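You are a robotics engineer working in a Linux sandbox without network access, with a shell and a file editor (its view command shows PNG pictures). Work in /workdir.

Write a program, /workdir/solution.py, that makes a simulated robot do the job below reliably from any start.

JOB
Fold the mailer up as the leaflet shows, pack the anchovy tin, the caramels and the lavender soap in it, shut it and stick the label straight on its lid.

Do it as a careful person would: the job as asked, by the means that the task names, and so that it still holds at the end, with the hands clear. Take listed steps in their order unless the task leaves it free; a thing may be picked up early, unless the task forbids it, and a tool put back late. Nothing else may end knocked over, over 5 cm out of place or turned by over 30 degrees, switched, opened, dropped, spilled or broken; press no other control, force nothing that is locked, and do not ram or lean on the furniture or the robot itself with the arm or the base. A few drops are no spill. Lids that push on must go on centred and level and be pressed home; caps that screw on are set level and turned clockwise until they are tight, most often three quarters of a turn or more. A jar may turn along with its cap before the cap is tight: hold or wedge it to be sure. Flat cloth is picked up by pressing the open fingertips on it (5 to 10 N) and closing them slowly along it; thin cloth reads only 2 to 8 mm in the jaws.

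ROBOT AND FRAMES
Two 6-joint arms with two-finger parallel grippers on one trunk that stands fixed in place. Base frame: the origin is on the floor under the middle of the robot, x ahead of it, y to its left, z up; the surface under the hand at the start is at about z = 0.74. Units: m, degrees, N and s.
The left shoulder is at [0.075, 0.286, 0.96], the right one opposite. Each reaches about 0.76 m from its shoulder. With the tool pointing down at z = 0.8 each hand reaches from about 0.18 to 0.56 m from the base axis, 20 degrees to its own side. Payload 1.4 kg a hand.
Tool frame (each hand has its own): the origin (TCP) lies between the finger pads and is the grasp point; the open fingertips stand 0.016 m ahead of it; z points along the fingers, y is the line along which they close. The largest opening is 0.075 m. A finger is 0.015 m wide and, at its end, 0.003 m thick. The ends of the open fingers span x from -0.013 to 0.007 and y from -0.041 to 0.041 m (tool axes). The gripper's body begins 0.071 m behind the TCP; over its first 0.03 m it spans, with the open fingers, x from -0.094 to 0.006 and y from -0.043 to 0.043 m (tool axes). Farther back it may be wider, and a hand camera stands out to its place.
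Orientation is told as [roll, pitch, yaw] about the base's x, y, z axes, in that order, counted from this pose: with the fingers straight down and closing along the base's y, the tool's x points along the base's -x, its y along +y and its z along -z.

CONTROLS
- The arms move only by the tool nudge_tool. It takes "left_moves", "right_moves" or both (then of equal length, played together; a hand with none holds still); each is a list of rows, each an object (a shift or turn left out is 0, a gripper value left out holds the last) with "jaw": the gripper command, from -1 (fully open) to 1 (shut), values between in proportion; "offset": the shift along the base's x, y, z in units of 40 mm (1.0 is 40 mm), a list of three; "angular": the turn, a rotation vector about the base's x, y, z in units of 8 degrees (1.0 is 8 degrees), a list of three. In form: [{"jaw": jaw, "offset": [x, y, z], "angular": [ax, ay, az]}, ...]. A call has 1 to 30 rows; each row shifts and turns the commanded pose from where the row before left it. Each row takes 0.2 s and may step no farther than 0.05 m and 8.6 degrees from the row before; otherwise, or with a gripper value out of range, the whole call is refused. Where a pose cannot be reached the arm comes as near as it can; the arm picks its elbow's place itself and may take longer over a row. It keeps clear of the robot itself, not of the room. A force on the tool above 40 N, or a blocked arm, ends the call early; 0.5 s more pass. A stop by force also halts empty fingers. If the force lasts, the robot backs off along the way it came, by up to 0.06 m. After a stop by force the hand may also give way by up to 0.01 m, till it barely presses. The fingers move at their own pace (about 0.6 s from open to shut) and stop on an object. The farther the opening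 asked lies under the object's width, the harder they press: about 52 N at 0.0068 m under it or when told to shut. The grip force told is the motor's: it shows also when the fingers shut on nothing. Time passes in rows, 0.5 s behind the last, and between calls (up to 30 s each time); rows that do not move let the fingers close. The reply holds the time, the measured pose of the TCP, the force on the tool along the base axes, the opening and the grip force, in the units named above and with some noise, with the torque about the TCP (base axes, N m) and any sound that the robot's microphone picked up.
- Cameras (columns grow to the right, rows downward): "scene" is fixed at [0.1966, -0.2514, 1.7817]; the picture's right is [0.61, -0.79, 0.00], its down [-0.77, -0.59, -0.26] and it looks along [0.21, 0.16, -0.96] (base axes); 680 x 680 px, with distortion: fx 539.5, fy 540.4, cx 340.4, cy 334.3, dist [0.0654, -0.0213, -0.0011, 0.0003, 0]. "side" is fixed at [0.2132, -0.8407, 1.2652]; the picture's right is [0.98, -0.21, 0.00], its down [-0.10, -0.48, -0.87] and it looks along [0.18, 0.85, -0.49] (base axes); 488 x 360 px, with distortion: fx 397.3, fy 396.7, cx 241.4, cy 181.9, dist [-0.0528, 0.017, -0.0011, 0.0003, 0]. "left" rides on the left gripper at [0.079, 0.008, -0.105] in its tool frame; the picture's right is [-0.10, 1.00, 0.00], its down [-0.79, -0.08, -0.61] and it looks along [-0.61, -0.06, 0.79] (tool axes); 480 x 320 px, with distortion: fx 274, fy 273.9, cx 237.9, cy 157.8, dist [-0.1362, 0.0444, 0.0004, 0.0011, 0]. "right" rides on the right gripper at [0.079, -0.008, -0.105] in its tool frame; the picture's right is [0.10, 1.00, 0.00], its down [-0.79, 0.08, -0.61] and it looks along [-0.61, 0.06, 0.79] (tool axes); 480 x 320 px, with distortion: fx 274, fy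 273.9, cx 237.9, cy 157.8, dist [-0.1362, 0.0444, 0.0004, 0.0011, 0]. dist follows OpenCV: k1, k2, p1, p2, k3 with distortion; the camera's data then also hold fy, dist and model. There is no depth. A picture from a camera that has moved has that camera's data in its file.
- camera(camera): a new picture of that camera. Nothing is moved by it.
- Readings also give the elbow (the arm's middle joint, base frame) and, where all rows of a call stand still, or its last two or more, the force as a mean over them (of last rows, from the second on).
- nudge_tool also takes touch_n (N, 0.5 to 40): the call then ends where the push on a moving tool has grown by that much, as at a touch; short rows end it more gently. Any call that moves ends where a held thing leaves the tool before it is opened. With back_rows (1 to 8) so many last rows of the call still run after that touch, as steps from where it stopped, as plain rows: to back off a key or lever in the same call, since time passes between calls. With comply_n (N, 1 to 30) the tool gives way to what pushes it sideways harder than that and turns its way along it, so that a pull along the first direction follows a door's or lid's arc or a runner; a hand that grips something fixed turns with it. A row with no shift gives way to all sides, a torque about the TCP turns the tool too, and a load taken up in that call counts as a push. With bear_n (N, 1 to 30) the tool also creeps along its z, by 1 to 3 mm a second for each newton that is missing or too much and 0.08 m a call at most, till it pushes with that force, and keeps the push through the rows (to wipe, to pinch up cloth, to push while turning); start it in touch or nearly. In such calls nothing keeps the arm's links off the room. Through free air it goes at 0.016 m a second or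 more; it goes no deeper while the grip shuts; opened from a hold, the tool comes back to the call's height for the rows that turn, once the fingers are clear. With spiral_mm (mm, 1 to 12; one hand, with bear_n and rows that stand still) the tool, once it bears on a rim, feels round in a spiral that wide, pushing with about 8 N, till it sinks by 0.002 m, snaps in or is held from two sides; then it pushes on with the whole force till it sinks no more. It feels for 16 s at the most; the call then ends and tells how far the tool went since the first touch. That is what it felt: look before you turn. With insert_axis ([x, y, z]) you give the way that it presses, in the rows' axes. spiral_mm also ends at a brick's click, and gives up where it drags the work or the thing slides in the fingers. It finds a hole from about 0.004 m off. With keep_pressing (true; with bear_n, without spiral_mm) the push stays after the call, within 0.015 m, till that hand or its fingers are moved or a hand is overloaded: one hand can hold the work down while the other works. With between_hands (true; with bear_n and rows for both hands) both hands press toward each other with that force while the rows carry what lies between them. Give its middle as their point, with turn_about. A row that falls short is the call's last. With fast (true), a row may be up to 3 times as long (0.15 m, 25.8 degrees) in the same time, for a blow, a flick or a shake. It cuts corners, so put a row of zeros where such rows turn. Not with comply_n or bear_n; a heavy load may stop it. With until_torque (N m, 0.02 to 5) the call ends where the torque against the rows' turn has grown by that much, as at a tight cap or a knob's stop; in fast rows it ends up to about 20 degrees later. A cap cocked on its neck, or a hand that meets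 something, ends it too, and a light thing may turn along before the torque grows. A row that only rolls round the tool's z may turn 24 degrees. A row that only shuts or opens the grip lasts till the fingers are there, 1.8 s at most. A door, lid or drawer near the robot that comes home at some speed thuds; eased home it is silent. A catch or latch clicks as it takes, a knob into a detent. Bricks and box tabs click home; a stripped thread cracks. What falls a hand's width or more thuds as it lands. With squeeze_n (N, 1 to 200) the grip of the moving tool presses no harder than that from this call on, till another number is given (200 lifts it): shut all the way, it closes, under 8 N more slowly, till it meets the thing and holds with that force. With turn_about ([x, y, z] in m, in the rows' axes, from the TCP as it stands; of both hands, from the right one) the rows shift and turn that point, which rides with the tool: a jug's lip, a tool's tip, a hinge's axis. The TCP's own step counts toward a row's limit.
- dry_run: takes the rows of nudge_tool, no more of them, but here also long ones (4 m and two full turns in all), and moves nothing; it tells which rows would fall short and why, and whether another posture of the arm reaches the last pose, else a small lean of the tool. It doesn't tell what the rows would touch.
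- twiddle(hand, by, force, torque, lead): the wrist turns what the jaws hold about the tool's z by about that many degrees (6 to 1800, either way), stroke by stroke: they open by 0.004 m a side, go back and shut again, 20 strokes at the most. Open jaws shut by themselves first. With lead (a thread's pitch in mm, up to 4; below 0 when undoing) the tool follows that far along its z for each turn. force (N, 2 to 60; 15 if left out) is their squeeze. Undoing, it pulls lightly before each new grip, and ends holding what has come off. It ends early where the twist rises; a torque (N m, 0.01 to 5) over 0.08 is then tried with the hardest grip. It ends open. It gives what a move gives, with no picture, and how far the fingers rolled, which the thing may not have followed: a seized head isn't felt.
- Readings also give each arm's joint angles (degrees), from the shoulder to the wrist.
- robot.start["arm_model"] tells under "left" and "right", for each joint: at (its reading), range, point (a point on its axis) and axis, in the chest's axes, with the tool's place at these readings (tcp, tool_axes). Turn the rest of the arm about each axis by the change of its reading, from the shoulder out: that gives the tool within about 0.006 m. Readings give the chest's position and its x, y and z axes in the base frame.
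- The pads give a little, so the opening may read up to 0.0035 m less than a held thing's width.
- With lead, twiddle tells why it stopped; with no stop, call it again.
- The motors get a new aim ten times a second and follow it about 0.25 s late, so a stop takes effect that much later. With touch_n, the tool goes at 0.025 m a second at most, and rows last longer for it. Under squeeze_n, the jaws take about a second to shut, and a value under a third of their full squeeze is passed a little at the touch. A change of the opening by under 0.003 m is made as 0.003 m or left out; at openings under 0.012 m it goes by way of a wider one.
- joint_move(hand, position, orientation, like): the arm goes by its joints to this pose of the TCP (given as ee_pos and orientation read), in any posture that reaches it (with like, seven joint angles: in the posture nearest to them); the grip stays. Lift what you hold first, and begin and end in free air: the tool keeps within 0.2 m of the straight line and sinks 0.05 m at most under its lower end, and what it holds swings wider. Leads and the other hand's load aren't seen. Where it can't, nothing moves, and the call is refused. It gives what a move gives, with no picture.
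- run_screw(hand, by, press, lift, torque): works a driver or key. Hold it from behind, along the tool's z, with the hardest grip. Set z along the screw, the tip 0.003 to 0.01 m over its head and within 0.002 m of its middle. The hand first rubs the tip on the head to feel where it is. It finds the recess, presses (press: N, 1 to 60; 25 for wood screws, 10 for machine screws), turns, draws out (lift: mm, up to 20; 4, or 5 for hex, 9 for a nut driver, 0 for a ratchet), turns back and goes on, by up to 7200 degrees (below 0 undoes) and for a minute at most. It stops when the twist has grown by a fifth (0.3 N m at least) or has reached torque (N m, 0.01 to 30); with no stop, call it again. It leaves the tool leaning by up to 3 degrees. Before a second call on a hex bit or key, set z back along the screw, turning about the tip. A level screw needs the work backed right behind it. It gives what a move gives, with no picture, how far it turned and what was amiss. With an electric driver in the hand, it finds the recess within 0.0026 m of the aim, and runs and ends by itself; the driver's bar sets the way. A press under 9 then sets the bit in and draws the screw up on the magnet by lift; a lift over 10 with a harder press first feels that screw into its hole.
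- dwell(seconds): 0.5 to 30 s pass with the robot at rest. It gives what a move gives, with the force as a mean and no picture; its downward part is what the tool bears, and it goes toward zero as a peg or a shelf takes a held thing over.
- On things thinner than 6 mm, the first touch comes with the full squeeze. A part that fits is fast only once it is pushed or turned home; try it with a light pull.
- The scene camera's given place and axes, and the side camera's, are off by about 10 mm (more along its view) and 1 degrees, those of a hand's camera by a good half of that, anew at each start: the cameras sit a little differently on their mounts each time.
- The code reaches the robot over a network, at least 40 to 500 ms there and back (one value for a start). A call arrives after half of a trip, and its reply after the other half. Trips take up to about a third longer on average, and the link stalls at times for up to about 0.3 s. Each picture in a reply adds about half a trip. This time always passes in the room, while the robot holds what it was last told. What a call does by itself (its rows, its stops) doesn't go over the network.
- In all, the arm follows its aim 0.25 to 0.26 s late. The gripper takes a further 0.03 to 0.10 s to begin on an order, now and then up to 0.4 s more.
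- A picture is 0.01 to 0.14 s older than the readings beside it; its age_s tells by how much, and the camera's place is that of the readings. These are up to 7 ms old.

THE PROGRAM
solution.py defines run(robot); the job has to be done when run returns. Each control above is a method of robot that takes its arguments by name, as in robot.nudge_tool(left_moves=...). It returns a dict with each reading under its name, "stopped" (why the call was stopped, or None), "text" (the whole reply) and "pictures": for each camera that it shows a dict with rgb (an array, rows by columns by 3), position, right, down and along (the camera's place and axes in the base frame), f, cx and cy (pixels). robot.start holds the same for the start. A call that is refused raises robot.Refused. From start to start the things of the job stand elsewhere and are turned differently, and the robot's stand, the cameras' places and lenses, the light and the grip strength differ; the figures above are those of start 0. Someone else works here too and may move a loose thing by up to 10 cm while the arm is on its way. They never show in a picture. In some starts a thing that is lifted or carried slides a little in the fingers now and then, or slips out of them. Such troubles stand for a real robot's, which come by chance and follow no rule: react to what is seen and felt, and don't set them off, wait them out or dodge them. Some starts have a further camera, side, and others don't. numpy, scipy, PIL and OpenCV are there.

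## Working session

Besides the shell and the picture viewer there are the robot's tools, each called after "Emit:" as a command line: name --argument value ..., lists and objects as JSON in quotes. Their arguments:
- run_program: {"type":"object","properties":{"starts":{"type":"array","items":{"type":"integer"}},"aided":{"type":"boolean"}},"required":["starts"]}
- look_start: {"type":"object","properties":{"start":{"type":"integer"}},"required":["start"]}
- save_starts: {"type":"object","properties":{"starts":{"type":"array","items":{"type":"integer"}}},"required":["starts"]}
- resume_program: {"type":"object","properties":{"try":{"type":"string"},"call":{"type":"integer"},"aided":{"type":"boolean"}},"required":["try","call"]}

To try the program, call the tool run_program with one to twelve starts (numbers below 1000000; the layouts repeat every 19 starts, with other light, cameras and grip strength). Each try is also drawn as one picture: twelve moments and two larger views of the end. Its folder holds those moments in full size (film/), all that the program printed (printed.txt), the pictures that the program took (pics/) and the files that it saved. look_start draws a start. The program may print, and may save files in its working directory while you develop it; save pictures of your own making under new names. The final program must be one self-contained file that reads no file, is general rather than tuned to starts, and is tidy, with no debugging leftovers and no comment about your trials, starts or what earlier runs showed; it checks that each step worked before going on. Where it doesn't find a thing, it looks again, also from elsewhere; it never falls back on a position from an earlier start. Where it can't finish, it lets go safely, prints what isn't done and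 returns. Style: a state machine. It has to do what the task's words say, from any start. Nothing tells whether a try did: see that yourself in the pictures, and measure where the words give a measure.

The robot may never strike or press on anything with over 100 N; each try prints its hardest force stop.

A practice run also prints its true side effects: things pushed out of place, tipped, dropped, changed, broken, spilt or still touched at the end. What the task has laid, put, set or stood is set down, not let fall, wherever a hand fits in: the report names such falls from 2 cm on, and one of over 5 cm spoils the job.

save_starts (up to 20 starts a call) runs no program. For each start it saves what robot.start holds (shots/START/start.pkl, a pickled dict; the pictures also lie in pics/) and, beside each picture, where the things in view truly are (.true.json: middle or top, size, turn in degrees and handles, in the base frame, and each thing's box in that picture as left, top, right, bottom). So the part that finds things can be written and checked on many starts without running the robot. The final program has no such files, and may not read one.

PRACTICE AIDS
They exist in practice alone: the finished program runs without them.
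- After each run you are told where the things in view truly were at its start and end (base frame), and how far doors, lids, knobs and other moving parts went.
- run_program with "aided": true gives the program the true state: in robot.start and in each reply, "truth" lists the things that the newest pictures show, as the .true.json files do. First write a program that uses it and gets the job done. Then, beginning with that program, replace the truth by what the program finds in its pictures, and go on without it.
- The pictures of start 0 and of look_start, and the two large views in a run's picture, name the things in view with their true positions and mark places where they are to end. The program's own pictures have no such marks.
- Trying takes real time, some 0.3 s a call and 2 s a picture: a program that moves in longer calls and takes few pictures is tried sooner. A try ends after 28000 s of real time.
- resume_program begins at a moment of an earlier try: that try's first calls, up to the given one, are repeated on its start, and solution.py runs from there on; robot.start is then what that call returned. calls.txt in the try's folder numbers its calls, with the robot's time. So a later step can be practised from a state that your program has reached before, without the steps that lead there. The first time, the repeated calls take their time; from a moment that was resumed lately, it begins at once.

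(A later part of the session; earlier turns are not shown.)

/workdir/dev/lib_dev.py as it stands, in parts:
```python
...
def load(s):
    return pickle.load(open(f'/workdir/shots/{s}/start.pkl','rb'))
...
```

```bash
cd /workdir; cat src/h_plan.py src/z_job.py; cat dev/rig2.py dev/devrun.py dev/show.sh dev/ed.py dev/dry2.py dev/all19.sh
```

```text
# ---------------------------------------------------------------- making room

COARSE = BALLS[(RADII >= 0.025) | (BALLS[:, 0] == 3) & (BALLS[:, 3] > 0.005) | (BALLS[:, 3] == -0.086) & (abs(BALLS[:, 2]) > 0.02)
               | (BALLS[:, 1] == -0.1)]
PIVOT = np.array([0.04, 0.0, 0.0])  # the middle of the blank
HOME = on_table(0, 0, 0)
AMPLE, LEAST = 0.022, 0.006


def thinned(points, step=0.012):
    return np.unique(np.round(points / step), axis=0) * step


def apart(poses, pose):
    """How far poses on the table are from one; a turn counts by how far it takes a point 0.15 m out."""
    return np.hypot(length(poses[..., :3, 3] - pose[:3, 3]), 0.15 * length(poses[..., :3, 0] - pose[:3, 0]))


class Puppet:
    """An arm in a rehearsal: it is always where it is told to be."""

    goal, contact, opening = HOME, TIP, 0.0
    pose = property(lambda self: self.goal)
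    tip = property(lambda self: place(self.goal, TIP))


class Rehearsal(Hands):
    """Stands in for the hands, and notes where they and the card would go."""

    def __init__(self, worker):
        self.worker, self.arms = worker, {h: Puppet() for h in HANDS}
        self.stops, self.pairs, self.card = {}, [], np.zeros((0, 3))

    def call(self, *_, **__):
        pass

    settle = call

    def grip(self, hand, jaw, **_):
        self[hand].opening = 0.075 * (1 - np.mean(jaw)) / 2

    def follow(self, paths, jaws=None, rest=0, pushes=None, **_):
        for hand, path in paths.items():
            arm, jaw, push = self[hand], (jaws or {}).get(hand), (pushes or {}).get(hand)
            if jaw is not None:
                self.grip(hand, jaw)
            stops = zip(path, np.broadcast_to(0.0 if push is None else push, (len(path), 3)))
            for arm.goal, push in list(stops)[::-5][::-1]:
                self.stops.setdefault(hand, []).append((arm.goal, place(arm.goal, arm.contact), push, arm.opening))
        if len(self.stops) == 2:
            self.pairs.append([len(self.stops[h]) - 1 for h in HANDS])
        self.card, self.heard = thinned(np.vstack([self.card, place(HOME, self.worker.outline())])), "click"


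class Understudy(Closer):
    """Goes through a step without moving or looking, with the mailer at the origin."""

    box = HOME

    def __init__(self, worker):
        self.hands, self.sight = Rehearsal(self), SimpleNamespace(root=worker.sight.root)
        self.angles, self.locked, self.folds, self.loads = dict(worker.angles), set(worker.locked), {}, {}

    def check(self, *_):
        pass

    expect = check

    def approach(self, hand, local, height, jaw=None):
        self.follow({hand: [local]}, {hand: jaw})

    def pack(self, name):
        for height in (0.0, 0.1):
            self.approach(GOODS[name]["hand"], self.bed(name) @ shifted(GRASP, height * UP), height, jaws_at(0.05))

    def stick_label(self, lean):
        self.lay_label(lean)
        self.dab_label()


class Planner(Closer):
    """Finds a place at which the arms have room for the next steps, and slides the mailer there."""

    def rehearsals(self, steps):
        """For each step in turn, a rehearsal of each of its ways."""
        worker = self
        for step in steps:
            doubles = [Understudy(worker) for _ in step.ways]
            for worker, way in zip(doubles, step.ways):
                getattr(worker, step.moves)(*way)
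            yield [double.hands for double in doubles]

    def card_room(self, points):
        """How far the card keeps from the robot and from the things that are to stay where they are."""
        return np.min([off_robot(points)] + [slab.distance(points) for slab in self.solids(*GOODS)], 0).min(-1)

    def margins(self, rehearsal, stations):
        """The least room that a rehearsed step has with the mailer at each station."""
        if len(stations) > 150:
            return np.concatenate([self.margins(rehearsal, part) for part in np.array_split(stations, len(stations) // 100 + 1)])
        shifts, radii, ordered = stations @ inverse(HOME), COARSE[:, 4], {}
        rooms = [self.card_room(place(shifts, rehearsal.card))]
        rooms += [stations[:, :3, 3] @ normal - offset - 0.03 for normal, offset in self.edges]
        for hand, stops in rehearsal.stops.items():
            arm, (poses, points, pushes, openings) = self.hands[hand], map(np.array, zip(*stops))
            q, points, pushes = arm.posture(shifts[:, None] @ poses), place(shifts, points), pushes @ np.swapaxes(shifts[:, :3, :3], 1, 2)
            _, origins, axes = arm.chain(q)
            led = q + (np.cross(axes, points[..., None, :] - origins) * pushes[..., None, :]).sum(-1) / STIFFNESS
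            balls, ordered[hand] = balls_at(arm, q, openings, COARSE), balls_at(arm, led, openings, COARSE)
            rooms += [np.minimum(arm.slack(q) + 0.004, (arm.room(led - arm.errors[:6]) + 4) * 0.003).min(1),
                      (off_robot(ordered[hand]) - radii).min((1, 2)) + 0.004]
            rooms += [(slab.distance(balls) - radii).min((1, 2)) for slab in self.solids(*GOODS)]
            rooms += [np.where(pushes[..., 2] < -0.9, points @ normal - offset + 0.01, 1).min(1) for normal, offset in self.edges]
        if rehearsal.pairs:
            near, (left, right) = COARSE[:, 0] < 2, (ordered[h][:, list(stops)] for h, stops in zip(HANDS, zip(*rehearsal.pairs)))
            rooms += [between(one[:, :, near], radii[near], other, radii).min(1) + 0.002 for one, other in ((left, right), (right, left))]
        return np.min(rooms, 0)

    def best_station(self, steps):
        """Where to do the next steps, and which of them: a lack of room is weighed against sliding the mailer once more."""
        places = [(x, y, yaw) for x in np.arange(0.3, 0.49, 0.02) for y in np.arange(-0.09, 0.25, 0.03) for yaw in range(-24, 41, 8)]
        stations = np.array([self.box] + [on_table(*p) for p in places])
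        rooms = np.array([np.max([self.margins(way, stations) for way in ways], 0) for ways in self.rehearsals(steps)])
        lacks = (np.maximum(AMPLE - rooms, 0) / 0.014) ** 2 + 0.5 * apart(stations, on_table(0.38, 0, 0))
        ahead, stays = np.zeros(len(stations)), 0
        for lack in lacks[::-1]:
            stays = 1 + stays * (ahead <= ahead.min() + 1)
            ahead = lack + np.minimum(ahead, ahead.min() + 1)
        far = apart(stations, self.box)
        best = (ahead + 2 * far + (far > 1e-4)).argmin()
        self.trace(f"station for {stays[best]} steps, worth {rooms[:stays[best], best].min() * 1e3:.0f}")
        return stations[best], steps[:stays[best]]

    def way_to(self, station):
        """Poses of the mailer, close together, that lead to a station: by way of a place where it has room to turn."""
        first, last = (np.r_[place(T, PIVOT)[:2], heading(T)] for T in (self.box, station))
        outline, ways = thinned(self.outline()), []
        for swing in {wrap(last[2] - first[2]), (last[2] - first[2]) % 360, (last[2] - first[2]) % -360}:
            end = np.r_[last[:2], first[2] + swing]
            ways += [[first, end]] + [[first, np.r_[spot, first[2]], np.r_[spot, end[2]], end]
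                                      for spot in [first[:2], last[:2], *plane(0.3, 0.5, -0.08, 0.21, 0, 0.04).reshape(-1, 3)[:, :2]]]

        def poses(way):
            stops = [stop for a, b in zip(way, way[1:])
                     for stop in np.linspace(a, b, int(np.ceil(length((b - a) * [1, 1, 0.0035]) / 0.02)) + 1)[1:]]
            return np.array([on_table(*stop) @ frame(-PIVOT) for stop in [first] + stops])

        def worth(path):
            room = np.min([self.card_room(place(path, outline))] + [place(path, PIVOT) @ n - offset - 0.06 for n, offset in self.edges], 0)
            return np.minimum(room - min(room[0] - 0.002, room[-1] - 0.002, AMPLE), 0).sum() - 0.0005 * len(path)

        return max(map(poses, ways), key=worth)

    def handhold(self, hand, to):
        """The local pose in which a hand presses on the mailer to slide it to a pose, and the point of the tool that presses."""
        spot = frame([-0.005, SIDE[hand] * (0.14 if self.angles[hand + " outer"] < 15 else 0.035), CARD])
        if max(self.angles["front"], self.angles["back"]) < 25:
            middle, swing = place(self.box, [0.03, 0, CARD]), wrap(heading(to) - heading(self.box))
            nearer = [0.38, 0.0, middle[2]] - (middle + place(to, [0.03, 0, CARD])) / 2
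            spot = inverse(self.box) @ frame(middle + nearer * min(1, 0.045 / length(nearer)), rz(-swing / 2)) @ frame(SIDE[hand] * 0.08 * LEFT)
        poses, point = [spot @ tip_at([0, 0, 0], sided(hand, yaw, ahead, leftward))
                        for leftward in (-25, -38, -15) for ahead in (10, 25, -5) for yaw in (0, 30, -30, -60, 60, -90)], TIP
        if hand in self.locked:
            poses, point = [self.on_side(hand, -0.005, twist) for twist in (14, 28, 0, 42, -14)], FLANK
        among, beyond = self.router(hand, SHUT), Router(self.hands, hand, self.solids(*GOODS), 0.0)
        beyond.other = place(to @ inverse(self.box), beyond.other)
        rooms = np.minimum(among.room(self.box @ frame(0.012 * UP) @ poses), beyond.room(to @ poses))
        return poses[np.minimum(rooms, 0.015 if point is TIP else 0.008).argmax()], point

    def slide(self, path):
        """Press on the mailer with both hands and take it along some poses."""
        holds, start = {}, self.box
        for hand in sorted(HANDS, key=lambda h: -SIDE[h] * self.hands[h].tip[1]):
            pose, self.hands[hand].contact = holds[hand] = self.handhold(hand, path[-1])
            self.travel(hand, start @ shifted(pose, 0.015 * UP), 0.05 + pose[2, 3], SHUT)
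        self.look(cameras=["scene", *HANDS])
        if apart(start, self.box) > 0.012:
            raise Moved("the mailer has moved")
        self.follow({h: line(shifted(pose, 0.015 * UP), pose, 0.005) for h, (pose, _) in holds.items()}, pushes=dict.fromkeys(HANDS, -4 * UP), rest=2)
        self.take_along(HANDS, np.array([moved(A, gap(B, A) * k) for A, B in zip([self.box, *path], path) for k in (0.33, 0.67, 1)]) @ inverse(self.box))
        for name in [name for name in GOODS if self.packed(name)]:
            self.sight.suppose(name, path[-1] @ inverse(start) @ self.sight.pose(name), 0.005, 4)
        self.sight.suppose("mailer", path[-1])
        self.expect(self.look(0.012), "the mailer can't be seen")

    def low_points(self, rehearsal, station):
        """Where the card and the hands come near the table in a rehearsed step."""
        shift, points = station @ inverse(HOME), [place(station @ inverse(HOME), rehearsal.card)]
        for hand, stops in rehearsal.stops.items():
            poses, _, _, openings = map(np.array, zip(*stops))
            balls = balls_at(self.hands[hand], self.hands[hand].posture(shift @ poses), openings)
            points += [(balls + RADII[:, None] * way).reshape(-1, 3) for way in np.vstack([np.eye(3), -np.eye(3)])]
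        points = np.vstack(points)
        return thinned(points[points[:, 2] < TABLE + 0.03], 0.008)

    def clear(self, now, later):
        """Move the goods that lie at some points, to where they won't be in the way later either."""
        for name in GOODS:
            if not self.packed(name) and self.solid(name).distance(now).min() < 0.012:
                self.trace(f"clearing {name}")
                self.clear_away(name, np.vstack([now, later()]))
                self.park(GOODS[name]["hand"])

    def arrange(self, steps, afresh):
        """Make room for the first of the steps. Gives the way to do it that has the most."""
        def busy():
            return np.vstack([self.low_points(max(ways, key=lambda way: min(AMPLE, self.margins(way, station[None])[0])), station)
                              for ways in self.rehearsals(covered) if ways[0].pairs])

        def rooms():
            return np.minimum([self.margins(way, self.box[None])[0] for way in ways], AMPLE)

        ways, station, covered = next(self.rehearsals(steps)), self.box, steps
        self.trace(f"rooms {rooms() * 1e3}")
        if afresh or rooms().max() < LEAST:
            station, covered = self.best_station(steps)
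        if apart(station, self.box) > 0.001:
            path = self.way_to(station)
            self.trace(f"to {station[:2, 3] * 1e3} {heading(station):.0f} in {len(path)}")
            self.clear(place(path, thinned(self.outline())).reshape(-1, 3), busy)
            for stroke in np.array_split(path[1:], (len(path) + 4) // 6):
                self.slide(stroke)
            for _ in range(2):
                if rooms().max() < LEAST + 0.004 or apart(station, self.box) > 0.012:
                    self.slide([station])
            for hand in HANDS:
                self.park(hand)
            self.trace(f"rooms {rooms() * 1e3}")
        best = rooms().argmax()
        if ways[best].pairs:
            self.clear(self.low_points(ways[best], self.box), busy)
        return steps[0].ways[best]


# ---------------------------------------------------------------- the job

# A step: whether it is done, its moves, the choices of arguments for them, and how far creases may be folded afterwards.
Step = namedtuple("Step", "name done moves ways ranges")
ATTEMPTS = 4


class Job(Planner):
    """The state machine. Each state is a method that gives the next state."""

    def __init__(self, hands):
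        super().__init__(hands)
        self.step, self.way, self.attempts = None, None, Counter()

    def further(self, crease, first, aim):
        """How far to fold a crease for it to spring back to an angle."""
        last = self.folds.get(crease, 0.0)
        return first if last < first else min(last + max(aim - self.angles[crease], 0.0) / 0.62, first + 18)

    def agenda(self):
        """The steps in their order."""
        a, further, sides = self.angles, self.further, ("right", "left")
        begun = bool(self.locked)
        back, front = {("back",): (20, 116), ("lid",): (-16, 24)}, {("front",): (20, 116)}
        steps = [Step("crease the front and back walls", min(a["front"], a["back"]) > 25, "crease_walls", [(h,) for h in sides],
                      {("back",): (0, 72), ("front",): (0, 72)}),
                 Step("raise the back wall", a["back"] > 50, "overfold_back", [(h, further("back", 100, 60)) for h in HANDS], back),
                 Step("stand the front wall up", begun or a["front"] > 81, "overfold_front",
                      [(h, further("front", 142, 87)) for h in sides], front),
                 Step("stand the back wall up", begun or a["back"] > 82, "overfold_back",
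                      [(h, further("back", 145, 87)) for h in HANDS], back)]
        for hand, end in (("right", "front"), ("left", "front"), ("right", "back"), ("left", "back")):
            ear = f"{hand} {end} ear"
            steps.append(Step(f"fold the {ear} in", hand in self.locked or a[ear] > 75, "fold_ear",
                              [(hand, end, further(ear, 142, 86))], {(ear,): (0, 120)}))
        for hand in sides:
            bends = {(hand + " outer",): (0, 96), (hand + " top", hand + " inner"): (0, 30)}
            steps.append(Step(f"raise the {hand} side", a[hand + " outer"] > 35, "raise_side", [(hand,)], bends))
            steps.append(Step(f"roll the {hand} side in", hand in self.locked, "roll_side", [(hand,)], {}))
        steps += [Step(f"pack the {name}", self.packed(name), "pack", [(name,)], {}) for name in GOODS]
        for hand in sides:
            wing = hand + " wing"
            steps.append(Step(f"fold the {wing} in", a[wing] > 80 or a["lid"] > 60, "fold_wing", [(hand, further(wing, 155, 92))],
                              {("lid",): (-20, 28), (wing,): (0, 120)}))
        steps.append(Step("crease the tuck flap", a["tuck"] > 45 or a["lid"] > 60, "crease_tuck", [(further("tuck", 105, 57),)],
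                          {("lid",): (-20, 28), ("tuck",): (0, 100)}))
        steps.append(Step("shut the lid", a["lid"] > 85, "shut_lid", [(110,)], {("lid",): (0, 96)}))
        steps.append(Step("stick the label on", "label" in self.sight.heights, "stick_label", [(-15,)], {}))
        return steps

    def stick_label(self, lean):
        self.peel_label(lean)
        self.lay_label(lean)
        self.dab_label()
        self.sight.suppose("label", self.box @ LABEL_PLACE)

    # ------------------------------------------------------------ states

    def surveying(self):
        self.survey()
        return "choosing"

    def choosing(self):
        self.step = next((step for step in self.agenda() if not step.done), None)
        if self.step is None:
            return "finishing"
        self.attempts[self.step.name] += 1
        return "arranging" if self.attempts[self.step.name] <= ATTEMPTS else "finishing"

    def arranging(self):
        self.way = self.arrange([step for step in self.agenda() if not step.done], self.way is None)
        return "working"

    def working(self):
        self.trace(f"== {self.step.name} {self.way}")
        getattr(self, self.step.moves)(*self.way)
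        return "checking"

    def checking(self):
        for hand in HANDS:
            self.park(hand)
        self.expect(self.check(self.step.ranges, 0.005), "the mailer can't be seen")
        return "choosing"
"""Harness for the vision-driven program: tracing against truth, snapshots, look logs."""
from devrun import *
from sol import *
import time,copy,traceback
NAMES={'mailer front wall':'front','mailer back wall':'back','mailer lid':'lid','mailer tuck flap':'tuck'}
for h in HANDS:
    NAMES.update({f'mailer {h} front ear':f'{h} front ear',f'mailer {h} back ear':f'{h} back ear',f'mailer {h} lid wing':f'{h} wing',f'mailer {h} outer wall':f'{h} outer',f'mailer {h} wall top':f'{h} top',f'mailer {h} inner wall':f'{h} inner'})
AB={n:(''.join(w[0] for w in n.split()).upper()) for n in CREASES}
def true_pose(spy,n):
    t=spy.truth.get('label' if n=='feeder' else n)
    return t and on_table(*t['centre'][:2],t['yaw']+90*(n in('mailer','feeder','label')))
def _trace(self,text,hand=None,tip=TIP):
    spy=getattr(self.hands,'robot',None)
    if spy is None: return
    s=''
    if hand:
        a=self.hands[hand];I=inverse(self.box)
        s=f" {hand[0]} {place(I@a.pose,tip)*1e3} miss {(place(I@a.goal,tip)-place(I@a.pose,tip))*1e3} felt {I[:3,:3]@a.felt()}"
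    print(f"  [{spy.n}] {text}{s}")
Worker.trace=_trace
_view=Sight.view
def view(self,camera,picture=None):
    v=_view(self,camera,picture);spy=self.hands.robot;v.n=getattr(spy,'n',0)
    if hasattr(spy,'fresh'): v.fresh=set(spy.fresh)
    return v
Sight.view=view
_locate=Worker.locate
def locate(self,thing,stirred=0.0,slack={}):
    spy=self.hands.robot
    if spy is None: return _locate(self,thing,stirred,slack)
    rec=(thing,stirred,slack,self.sight.state.copy(),self.sight.doubt.astype(np.float32),dict(self.sight.heights),self.sight.root,dict(self.angles),[v.n for v in self.views])
    for v in self.views:
        if v.n not in spy.views:
            w=copy.copy(v);w.rgb=cv2.imencode('.png',np.clip(v.rgb*150,0,255).astype(np.uint8))[1];w.hidden=cv2.imencode('.png',v.hidden.astype(np.uint8))[1];w.shades={};spy.views[v.n]=w
    t0=time.time();ok=_locate(self,thing,stirred,slack);fresh=set().union(*[v.fresh for v in self.views]);spy.looks.append((spy.n,rec,copy.deepcopy(spy.truth),fresh))
    s=f"  [{spy.n}] SEE {thing} {'' if ok else 'UNSEEN'}"
    if thing in self.sight.heights:
        P=self.sight.pose(thing);T=true_pose(spy,thing);s+=' %.0f %.0f y%.1f'%(*P[:2,3]*1e3,heading(P))
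        if T is not None: s+=' err %.0f %.0f %.1f'%(*(P-T)[:2,3]*1e3,wrap(heading(P)-heading(T),180 if thing in GOODS else 360))
    if thing=='mailer':
        tr={NAMES[n]:t['now'] for n,t in spy.truth.items() if n in NAMES and n in fresh};last=spy.__dict__.setdefault('lastA',{})
        for c,a in self.angles.items():
            if abs(a-last.get(c,0))>2 or (c in tr and abs(a-tr[c])>4): s+=f" {AB[c]}={a:.0f}"+(f"({tr[c]:.0f})" if c in tr else '');last[c]=a
    print(s,'%.1fs'%(time.time()-t0));return ok
Worker.locate=locate
def top():
    return getattr(S,'Job',Worker)
def begin(robot,run=None,n=0):
    spy=Spy(robot,n);spy.views={};spy.looks=[]
    if run is None: w=top()(Hands(spy))
    else:
        w,tr=restore(run,n);w.__class__=top();w.hands.robot=spy;spy.truth={**tr,**spy.truth};w.views=[]
        for k,v in top()(w.hands).__dict__.items(): w.__dict__.setdefault(k,v)
    return w,spy
def keep(w):
    v=w.views;w.views=[];st=w.__dict__.pop('step',None);snap((w,w.hands.robot.truth),w.hands);w.views=v;w.step=st
def drive(w,state='choosing',until=None,most=99):
    """Run the state machine; stop before a step whose name holds `until`."""
    spy=w.hands.robot;n=0
    try:
        while state:
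            if state=='choosing' and n: keep(w)
            if state=='arranging':
                n+=1
                if n>most or until and until in w.step.name: break
            if hasattr(w,'advance'): state=w.advance(state)
            else: state=getattr(w,state)()
    except Exception: traceback.print_exc(file=sys.stdout)
    finally: print('END',state,spy.n,spy.angles(),'|',spy.box());finish(spy)
def finish(spy):
    for L in spy.log: L['r']={k:v for k,v in L['r'].items() if k!='pictures'}
    spy.save();pickle.dump((spy.start,spy.views,spy.looks),open('looks.pkl','wb'))
"""Development harness: loads src/*.py into one namespace, logs calls, snapshots for resuming."""
import glob, pickle, sys, types, os, numpy as np
def load_src():
    if 'sol' in sys.modules: return sys.modules['sol']
    m=types.ModuleType('sol');sys.modules['sol']=m
    for f in sorted(glob.glob('/workdir/src/*.py')):
        exec(compile(open(f).read(),f,'exec'),m.__dict__)
    return m
S=load_src()
np.set_printoptions(precision=1,suppress=True,linewidth=200)
class Spy:
    """Wraps the robot: counts calls, keeps truth, logs."""
    def __init__(s,robot,n=0):
        s._r=robot;s.start=robot.start;s.Refused=robot.Refused;s.n=n;s.log=[];s.truth={t['name']:t for t in robot.start.get('truth',[])};s.fresh=set(s.truth);s.hook=None
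    def __getattr__(s,name):
        def f(**kw):
            r=getattr(s._r,name)(**kw);s.n+=1
            for t in r.get('truth',[]): s.truth[t['name']]=t
            s.fresh={t['name'] for t in r.get('truth',[])}
            for t in r.get('truth',[]):
                w=t['name'].split()
                if w[-1]=='ear' and f'mailer {w[2]} wall' not in s.fresh and f'mailer {w[2]} wall' in s.truth and abs(t['axis'][2])>0.3:
                    a=np.array(t['axis'])*np.sign(t['axis'][2]);n=f'mailer {w[2]} wall';y=np.radians(s.truth['mailer']['yaw']+90)
                    s.truth[n]={**s.truth[n],'now':np.degrees(np.arctan2(a[2],(a[0]*np.cos(y)+a[1]*np.sin(y))*(1 if w[2]=='back' else -1)))};s.fresh.add(n)
            s.log.append(dict(n=s.n,name=name,kw=kw,r=r,extra=s.hook() if s.hook else None))
            if r.get('stopped'): print(f'   [{s.n}] STOPPED',r['stopped'])
            for l in r['text'].split('\n'):
                if l.split(':')[0] in ('sound','heard','sounds','note') or 'short' in l: print(f'   [{s.n}] >>',l[:200])
            return r
        return f
    def angles(s):
        ab=lambda n:''.join(w[0] for w in n.split()[1:]).upper()
        return ' '.join(f"{ab(n)}={t['now']:.0f}{'' if n in s.fresh else '?'}" for n,t in sorted(s.truth.items()) if 'now' in t and abs(t['now'])>2.5)
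    def box(s):
        m=s.truth.get('mailer');return m and '%.0f %.0f %.0f y%.0f t%.0f'%(*np.array(m['centre'])*1e3,m['yaw']+90,m['tilt'])
    def save(s): pickle.dump(s.log,open('log.pkl','wb'))
def snap(obj,hands):
    spy=hands.robot;hands.robot=None
    pickle.dump(obj,open(f'ctx_{spy.n}.pkl','wb'));hands.robot=spy
    print(f'--- snapshot at call {spy.n}')
def restore(run,n):
    return pickle.load(open(glob.glob(f'/workdir/runs/{run:03d}_*')[0]+f'/ctx_{n}.pkl','rb'))
def show(hs,h,msg='',B=None):
    a=hs[h];B=np.eye(4) if B is None else B
    tip=S.place(S.inverse(B),a.tip)*1e3;m=a.miss()
    print(f"[{hs.robot.n}] {msg} {h[0]} tip {tip} miss {B[:3,:3].T@m[:3]*1e3} felt {B[:3,:3].T@a.felt()} | {hs.robot.angles()} | {hs.robot.box()}")
def TOP():
    c=S.Folder
    while c.__subclasses__(): c=c.__subclasses__()[0]
    return c
# compact view of the newest (or given) run's printout
d=$(ls -d /workdir/runs/${1:-}* | tail -1); echo $d
grep -v "locate\|^ *File\|^    \|snapshot" $d/printed.txt | grep -v "${2:-swing\|lags}" | cut -c1-${3:-150}
def sub(p,a,b):
    p='/workdir/src/'+p;s=open(p).read();assert s.count(a)==1,(p,s.count(a),a);open(p,'w').write(s.replace(a,b))
def cut(p,a,b,new):
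    """replace from the start of a up to the start of b"""
    p='/workdir/src/'+p;s=open(p).read();assert s.count(a)==1,(p,s.count(a),a);i=s.index(a);j=s.index(b,i+1) if b else len(s);open(p,'w').write(s[:i]+new+s[j:])
"""Dry run: a perfect fake robot, no pictures; finds logic and routing errors."""
from rig2 import *
class Fake:
    class Refused(Exception): pass
    def __init__(s,w,start): s.w=w;s.start=start;s.n=0;s.t=0
    def __getattr__(s,name):
        def f(**kw):
            s.n+=1;return {'stopped':None,'text':''}
        return f
def fake(w,start):
    hs=w.hands;hs.robot=Fake(w,start)
    def send(commands,jaws=None,free=False,**o):
        hs.robot.n+=1
        for h,c in commands.items():
            a=hs[h];a.q=a.goal_q.copy();a.play*=0;a.command=c[-1]
            j=(jaws or {}).get(h)
            if j is not None: a.opening=(1-np.atleast_1d(j)[-1])*0.0375
        hs.heard='click'
    hs.send=send;w.look=lambda *a,**k:True;w.check=lambda *a,**k:True;w.take_views=lambda *a,**k:None;w.locate=lambda *a,**k:True;w.holding=lambda n:True
def why(r,T):
    q=r.arm.posture(T[None]);b=balls_at(r.arm,q,r.opening)[0];o={'joint':(r.arm.room(q-r.arm.errors[:6])[0]-2.5)*0.003,'robot':(off_robot(b)-RADII).min()-0.008,'other':between(b,RADII,r.other,RADII)-0.008}
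    for i,s in enumerate(r.slabs): o[f'slab{i}']=(s.distance(b)-RADII).min()
    print('why',{k:round(v*1e3) for k,v in o.items() if v<0.03},np.degrees(q))
_route=Router.route
def route(self,goal,margin=0.02):
    try: return _route(self,goal,margin)
    except Trouble: why(self,self.arm.goal);why(self,goal);raise
Router.route=route
def layout(s):
    w=pickle.load(open('/workdir/dev/w19.pkl','rb'))[s];st=pickle.load(open(f'/workdir/shots/{s}/start.pkl','rb'));w.hands.robot=Fake(w,st)
    for k,v in Job(w.hands).__dict__.items(): w.__dict__.setdefault(k,v)
    fake(w,st);w.trace=lambda *a,**k:None
    for h in sorted(HANDS, key=lambda h: -SIDE[h] * w.hands[h].tip[1]): w.stand_aside(h)
    return w
if __name__=='__main__':
  for s in map(int,sys.argv[1:]):
    w=layout(s);t0=time.time();state='choosing';print(f'L{s}',w.box[:2,3]*1e3,round(heading(w.box)),end=': ')
    def tr(t,*a,**k):
        k=t.split()[0]
        if k=='rooms': w.rm=max(float(x) for x in t[7:-1].split())
        if k=='==': print(w.step.moves.split('_')[-1][0]+('%.0f'%w.rm if w.rm<15 else ''),end=' ')
        if k=='to': print('<%s>'%t[3:],end=' ')
        if k=='clearing': print('clr-'+t[9],end=' ')
        if k=='dragged': print('drag',end=' ')
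    w.trace=tr
    try:
        while state!='finishing': state=getattr(w,state)()
    except Trouble as e: print('TROUBLE',e,[f.name for f in traceback.extract_tb(e.__traceback__)][2:-3],end=' ')
    print('%d calls %.0fs'%(w.hands.robot.n,time.time()-t0),flush=True)
export OMP_NUM_THREADS=1 OPENBLAS_NUM_THREADS=1; cd /workdir/dev; (python dry2.py 0 1 2 3 4 5 6 7 8 9 > /tmp/a.txt 2>&1 &  python dry2.py 10 11 12 13 14 15 16 17 18 > /tmp/b.txt 2>&1; wait); cat /tmp/a.txt /tmp/b.txt
```

```bash
cd /workdir; ls runs/074_start5 | head -30; ls runs/074_start5/pics | tail -20; bash dev/show.sh 074 | tail -60; tail -15 runs/074_start5/calls.txt | cut -c1-200; ls start0 start0/pics; ls /workdir; df -h /workdir | tail -1
```

```text
calls.txt
ctx_252.pkl
ctx_289.pkl
ctx_325.pkl
ctx_363.pkl
ctx_402.pkl
ctx_442.pkl
ctx_481.pkl
film
film.png
log.pkl
looks.pkl
pics
printed.txt
solution.py
521_right.json
521_right.png
524_scene.json
524_scene.png
525_left.json
525_left.png
526_right.json
526_right.png
531_scene.json
531_scene.png
532_right.json
532_right.png
558_scene.json
558_scene.png
559_side.json
559_side.png
560_left.json
560_left.png
561_right.json
561_right.png
  [294] SEE mailer  381 -6 y-1.4 err -7 6 0.6 0.3s
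  [300] SEE mailer  381 -6 y-1.4 err -7 6 0.6 0.1s
  [301] behind l [151.9 120.8  71.2] miss [4.7 3.4 5.5] felt [0.6 0.7 0.1]
  [311] held l [ 15.2 124.9 100. ] miss [-5.2 -3.3 -1.1] felt [-1.8 -1.2 -0.9]
  [325] SEE mailer  382 -6 y-1.3 err -6 5 0.7 B=55(54) 0.4s
  [325] scan back 56 157
  [325] scan lid 0 86
  [325] SEE mailer  382 -6 y-1.3 err -6 5 0.7 0.4s
  [325] rooms [22. 22.]
  [325] == stand the front wall up ('right', 142)
  [330] SEE mailer  382 -6 y-1.4 err -6 5 0.6 LW=0(13) 0.3s
  [336] SEE mailer  382 -6 y-1.4 err -6 5 0.6 LW=0(13) 0.2s
  [348] held r [-21.2 -52.2  36.1] miss [ 0.6  1.2 -3. ] felt [ 2.4  0.7 -5.4]
  [363] SEE mailer  384 -7 y0.1 err -6 5 1.1 F=80(80) 0.3s
  [363] scan front 80 232
  [363] SEE mailer  384 -7 y0.1 err -6 5 1.1 0.3s
  [363] rooms [22. 22.]
  [363] == stand the front wall up ('right', np.float64(153.480731924842))
  [368] SEE mailer  384 -7 y0.1 err -6 5 1.1 LW=0(13) 0.3s
  [374] SEE mailer  384 -7 y0.1 err -6 6 1.1 LW=0(13) 0.1s
  [387] held r [-20.1 -52.8  31.7] miss [ 6.3  3.4 -6.2] felt [ 3.5  1.5 -9.9]
  [402] SEE mailer  384 -7 y0.2 err -6 5 1.2 F=85(85) LFE=0(-4) RFE=0(-4) 0.3s
  [402] scan front 84 219
  [402] SEE mailer  384 -7 y0.2 err -6 5 1.2 LFE=0(-4) RFE=0(-4) 0.3s
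  [402] rooms [22. 22.]
  [402] == stand the back wall up ('left', 145)
  [407] SEE mailer  384 -7 y0.2 err -6 5 1.2 LFE=0(-4) RFE=0(-4) 0.2s
  [413] SEE mailer  384 -3 y-0.0 err -7 6 1.0 LW=0(13) RFE=0(-4) 0.1s
  [415] behind l [141.5 119.3  75.9] miss [7.  3.2 8. ] felt [ 0.2  0.8 -0.4]
  [428] held l [-31.  122.9  66. ] miss [-1.3 -4.   1.3] felt [-1.1 -1.8 -1.4]
  [442] SEE mailer  385 -3 y0.0 err -6 6 1.0 B=78 LFE=0(-4) LW=0(13) RFE=0(-4) 0.4s
  [442] scan back 80 142
  [442] scan lid -4 79
  [442] SEE mailer  385 -3 y0.0 err -6 6 1.0 LFE=0(-4) LW=0(13) RFE=0(-4) 0.4s
  [442] rooms [22. 22.]
  [442] == stand the back wall up ('left', np.float64(158.9842728012366))
  [447] SEE mailer  384 -3 y0.0 err -7 6 1.0 LFE=0(-4) RFE=0(-4) 0.3s
  [453] SEE mailer  384 -2 y-0.0 err -7 6 1.0 LW=0(13) RFE=0(-4) 0.2s
  [454] behind l [ 98.4 117.4 102.4] miss [5.  2.1 3.7] felt [ 0.3  0.6 -0.2]
  [467] held l [-43.3 116.7  45.2] miss [-6.5  0.1 -1.6] felt [-1.7 -0.2 -2.1]
  [481] search mailer 1.16
  [481] SEE mailer  384 -2 y-0.0 err -7 5 1.0 F=71(71) B=81 L=11 LFE=0(-5) LW=0(21) RFE=0(-4) 3.1s
  [481] scan back 76 85
  [481] scan lid 8 25
  [481] SEE mailer  384 -2 y-0.0 err -7 5 1.0 L=3 LFE=0(-5) LW=0(21) RFE=0(-4) 0.4s
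  [481] rooms [22. 22.]
  [481] == stand the front wall up ('right', 160)
  [486] search mailer 0.51
  [486] SEE mailer UNSEEN 384 -2 y-0.0 err 25 55 -11.0 F=71(142) B=81(70) LFE=0(-5) LW=0(16) RFE=0(-4) 2.2s
  [492] search mailer 0.51
  [492] SEE mailer UNSEEN 384 -2 y-0.0 err 25 55 -11.0 B=81(71) LFE=0(-5) LW=0(16) 0.9s
  [505] held r [-19.5 -50.   27.5] miss [ 9.5  1.9 -6.8] felt [ 3.3  0.9 -7.5]
  [520] search mailer 0.55
  [520] SEE mailer UNSEEN 384 -2 y-0.0 err -15 57 -22.0 F=96(40) LFE=0(-4) RFE=0(-4) 3.0s
  [520] scan front 68 -58
  [520] search mailer 0.55
  [520] SEE mailer UNSEEN 384 -2 y-0.0 err -15 57 -22.0 F=96(40) LFE=0(-4) RFE=0(-4) 2.8s
Traceback (most recent call last):
sol.Trouble: the mailer can't be seen
END checking 520 BW=83? FW=40 LFE=-4 LLW=16? RFE=-4 | 399 -59 800 y22 t83
506 795.8 s nudge_tool
507 797.4 s nudge_tool
508 798.7 s nudge_tool
509 800.0 s nudge_tool
510 801.4 s nudge_tool
511 802.3 s nudge_tool
512 803.2 s joint_move
513 805.8 s nudge_tool
514 806.8 s nudge_tool
515 807.7 s joint_move
516 811.1 s nudge_tool
517 811.3 s camera
518 811.7 s camera
519 812.0 s camera
520 812.4 s camera
start0:
pics

start0/pics:
000_left.json
000_left.png
000_right.json
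000_right.png
000_scene.json
000_scene.png
000_side.json
000_side.png
dev
old
pics
runs
shots
solution.py
src
src_v1
start0
/dev/vda        252G  2.5G   79G   4% /
```

```bash
cd /workdir; ls runs/074_start5/pics | grep png | awk -F_ '$1>500 && $1<545' | tr '\n' ' '; cat dev/mont.py; ls runs/074_start5/film; python - <<'E'
import pickle,numpy as np
np.set_printoptions(precision=3,suppress=True,linewidth=200)
L=pickle.load(open('runs/074_start5/log.pkl','rb'))
for l in L:
    if 476<=l['n']<=488:
        r=l['r'];m=[t for t in r.get('truth',[]) if t['name']=='mailer']
        print(l['n'],l['name'],r.get('clock'),r.get('left_ee_pos'),r.get('left_orientation'),r.get('right_ee_pos'),{k:len(v) if isinstance(v,list) else v for k,v in l['kw'].items()},m and (m[0]['centre'],m[0]['yaw']))
E
```

```text
518_scene.png 519_side.png 520_left.png 521_right.png 524_scene.png 525_left.png 526_right.png 531_scene.png 532_right.png import sys,cv2,numpy as np,os
def mont(files,out,cols=3,scale=1.0,W=None):
    ims=[]
    for f in files:
        im=cv2.imread(f)
        s=scale if W is None else W/im.shape[1]
        im=cv2.resize(im,None,fx=s,fy=s,interpolation=cv2.INTER_CUBIC if s>1 else cv2.INTER_AREA)
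        cv2.putText(im,os.path.basename(f)[:-4],(4,16),0,0.55,(0,0,255),2)
        ims.append(im)
    rows=[]
    for i in range(0,len(ims),cols):
        g=ims[i:i+cols];h=max(x.shape[0] for x in g)
        rows.append(np.hstack([np.pad(x,((0,h-x.shape[0]),(0,0),(0,0))) for x in g]))
    w=max(r.shape[1] for r in rows)
    cv2.imwrite(out,np.vstack([np.pad(r,((0,0),(0,w-r.shape[1]),(0,0))) for r in rows]))
if __name__=='__main__':
    mont(sys.argv[3:],'/workdir/pics/m.png',int(sys.argv[1]),W=int(sys.argv[2]))
00_93s.png
01_139s.png
02_176s.png
03_246s.png
04_312s.png
05_406s.png
06_505s.png
07_580s.png
08_672s.png
09_741s.png
10_767s.png
11_813s.png
476 joint_move 743.3 [0.3274, 0.2513, 0.9205] [-9.2, -15.5, -25.7] [0.3704, -0.2252, 0.8519] {'hand': 'right', 'position': 3, 'orientation': 3, 'like': 7} ([0.391, -0.007, 0.742], -91.0)
477 nudge_tool 746.5 [0.3272, 0.2516, 0.9204] [-9.2, -15.4, -25.7] [0.3144, -0.2615, 0.9138] {'right_moves': 12} ([0.391, -0.007, 0.742], -91.0)
478 camera None None None None {'camera': 'scene'} ([0.391, -0.007, 0.742], -91.0)
479 camera None None None None {'camera': 'side'} ([0.391, -0.007, 0.742], -91.0)
480 camera None None None None {'camera': 'left'} ([0.391, -0.007, 0.742], -91.0)
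481 camera None None None None {'camera': 'right'} ([0.391, -0.007, 0.742], -91.0)
482 joint_move 753.4 [0.3264, 0.2511, 0.9201] [-9.3, -15.3, -25.8] [0.3134, -0.2615, 0.9135] {'hand': 'left', 'position': 3, 'orientation': 3, 'like': 7} ([0.391, -0.007, 0.742], -91.0)
483 nudge_tool 756.4 [0.402, 0.0747, 0.7636] [-25.7, -26.8, -45.7] [0.3131, -0.2614, 0.9135] {'left_moves': 11} ([0.359, -0.057, 0.797], -79.0)
484 camera None None None None {'camera': 'scene'} ([0.359, -0.057, 0.797], -79.0)
485 camera None None None None {'camera': 'left'} ([0.359, -0.057, 0.797], -79.0)
486 camera None None None None {'camera': 'right'} ([0.359, -0.057, 0.797], -79.0)
487 nudge_tool 761.0 [0.4061, 0.074, 0.7613] [-25.0, -27.6, -45.8] [0.3126, -0.2612, 0.9133] {'left_moves': 3} ([0.359, -0.057, 0.797], -79.0)
488 nudge_tool 762.3 [0.4053, 0.0756, 0.758] [-24.5, -27.2, -45.9] [0.3125, -0.2612, 0.9133] {'left_moves': 3} ([0.359, -0.057, 0.797], -79.0)
```

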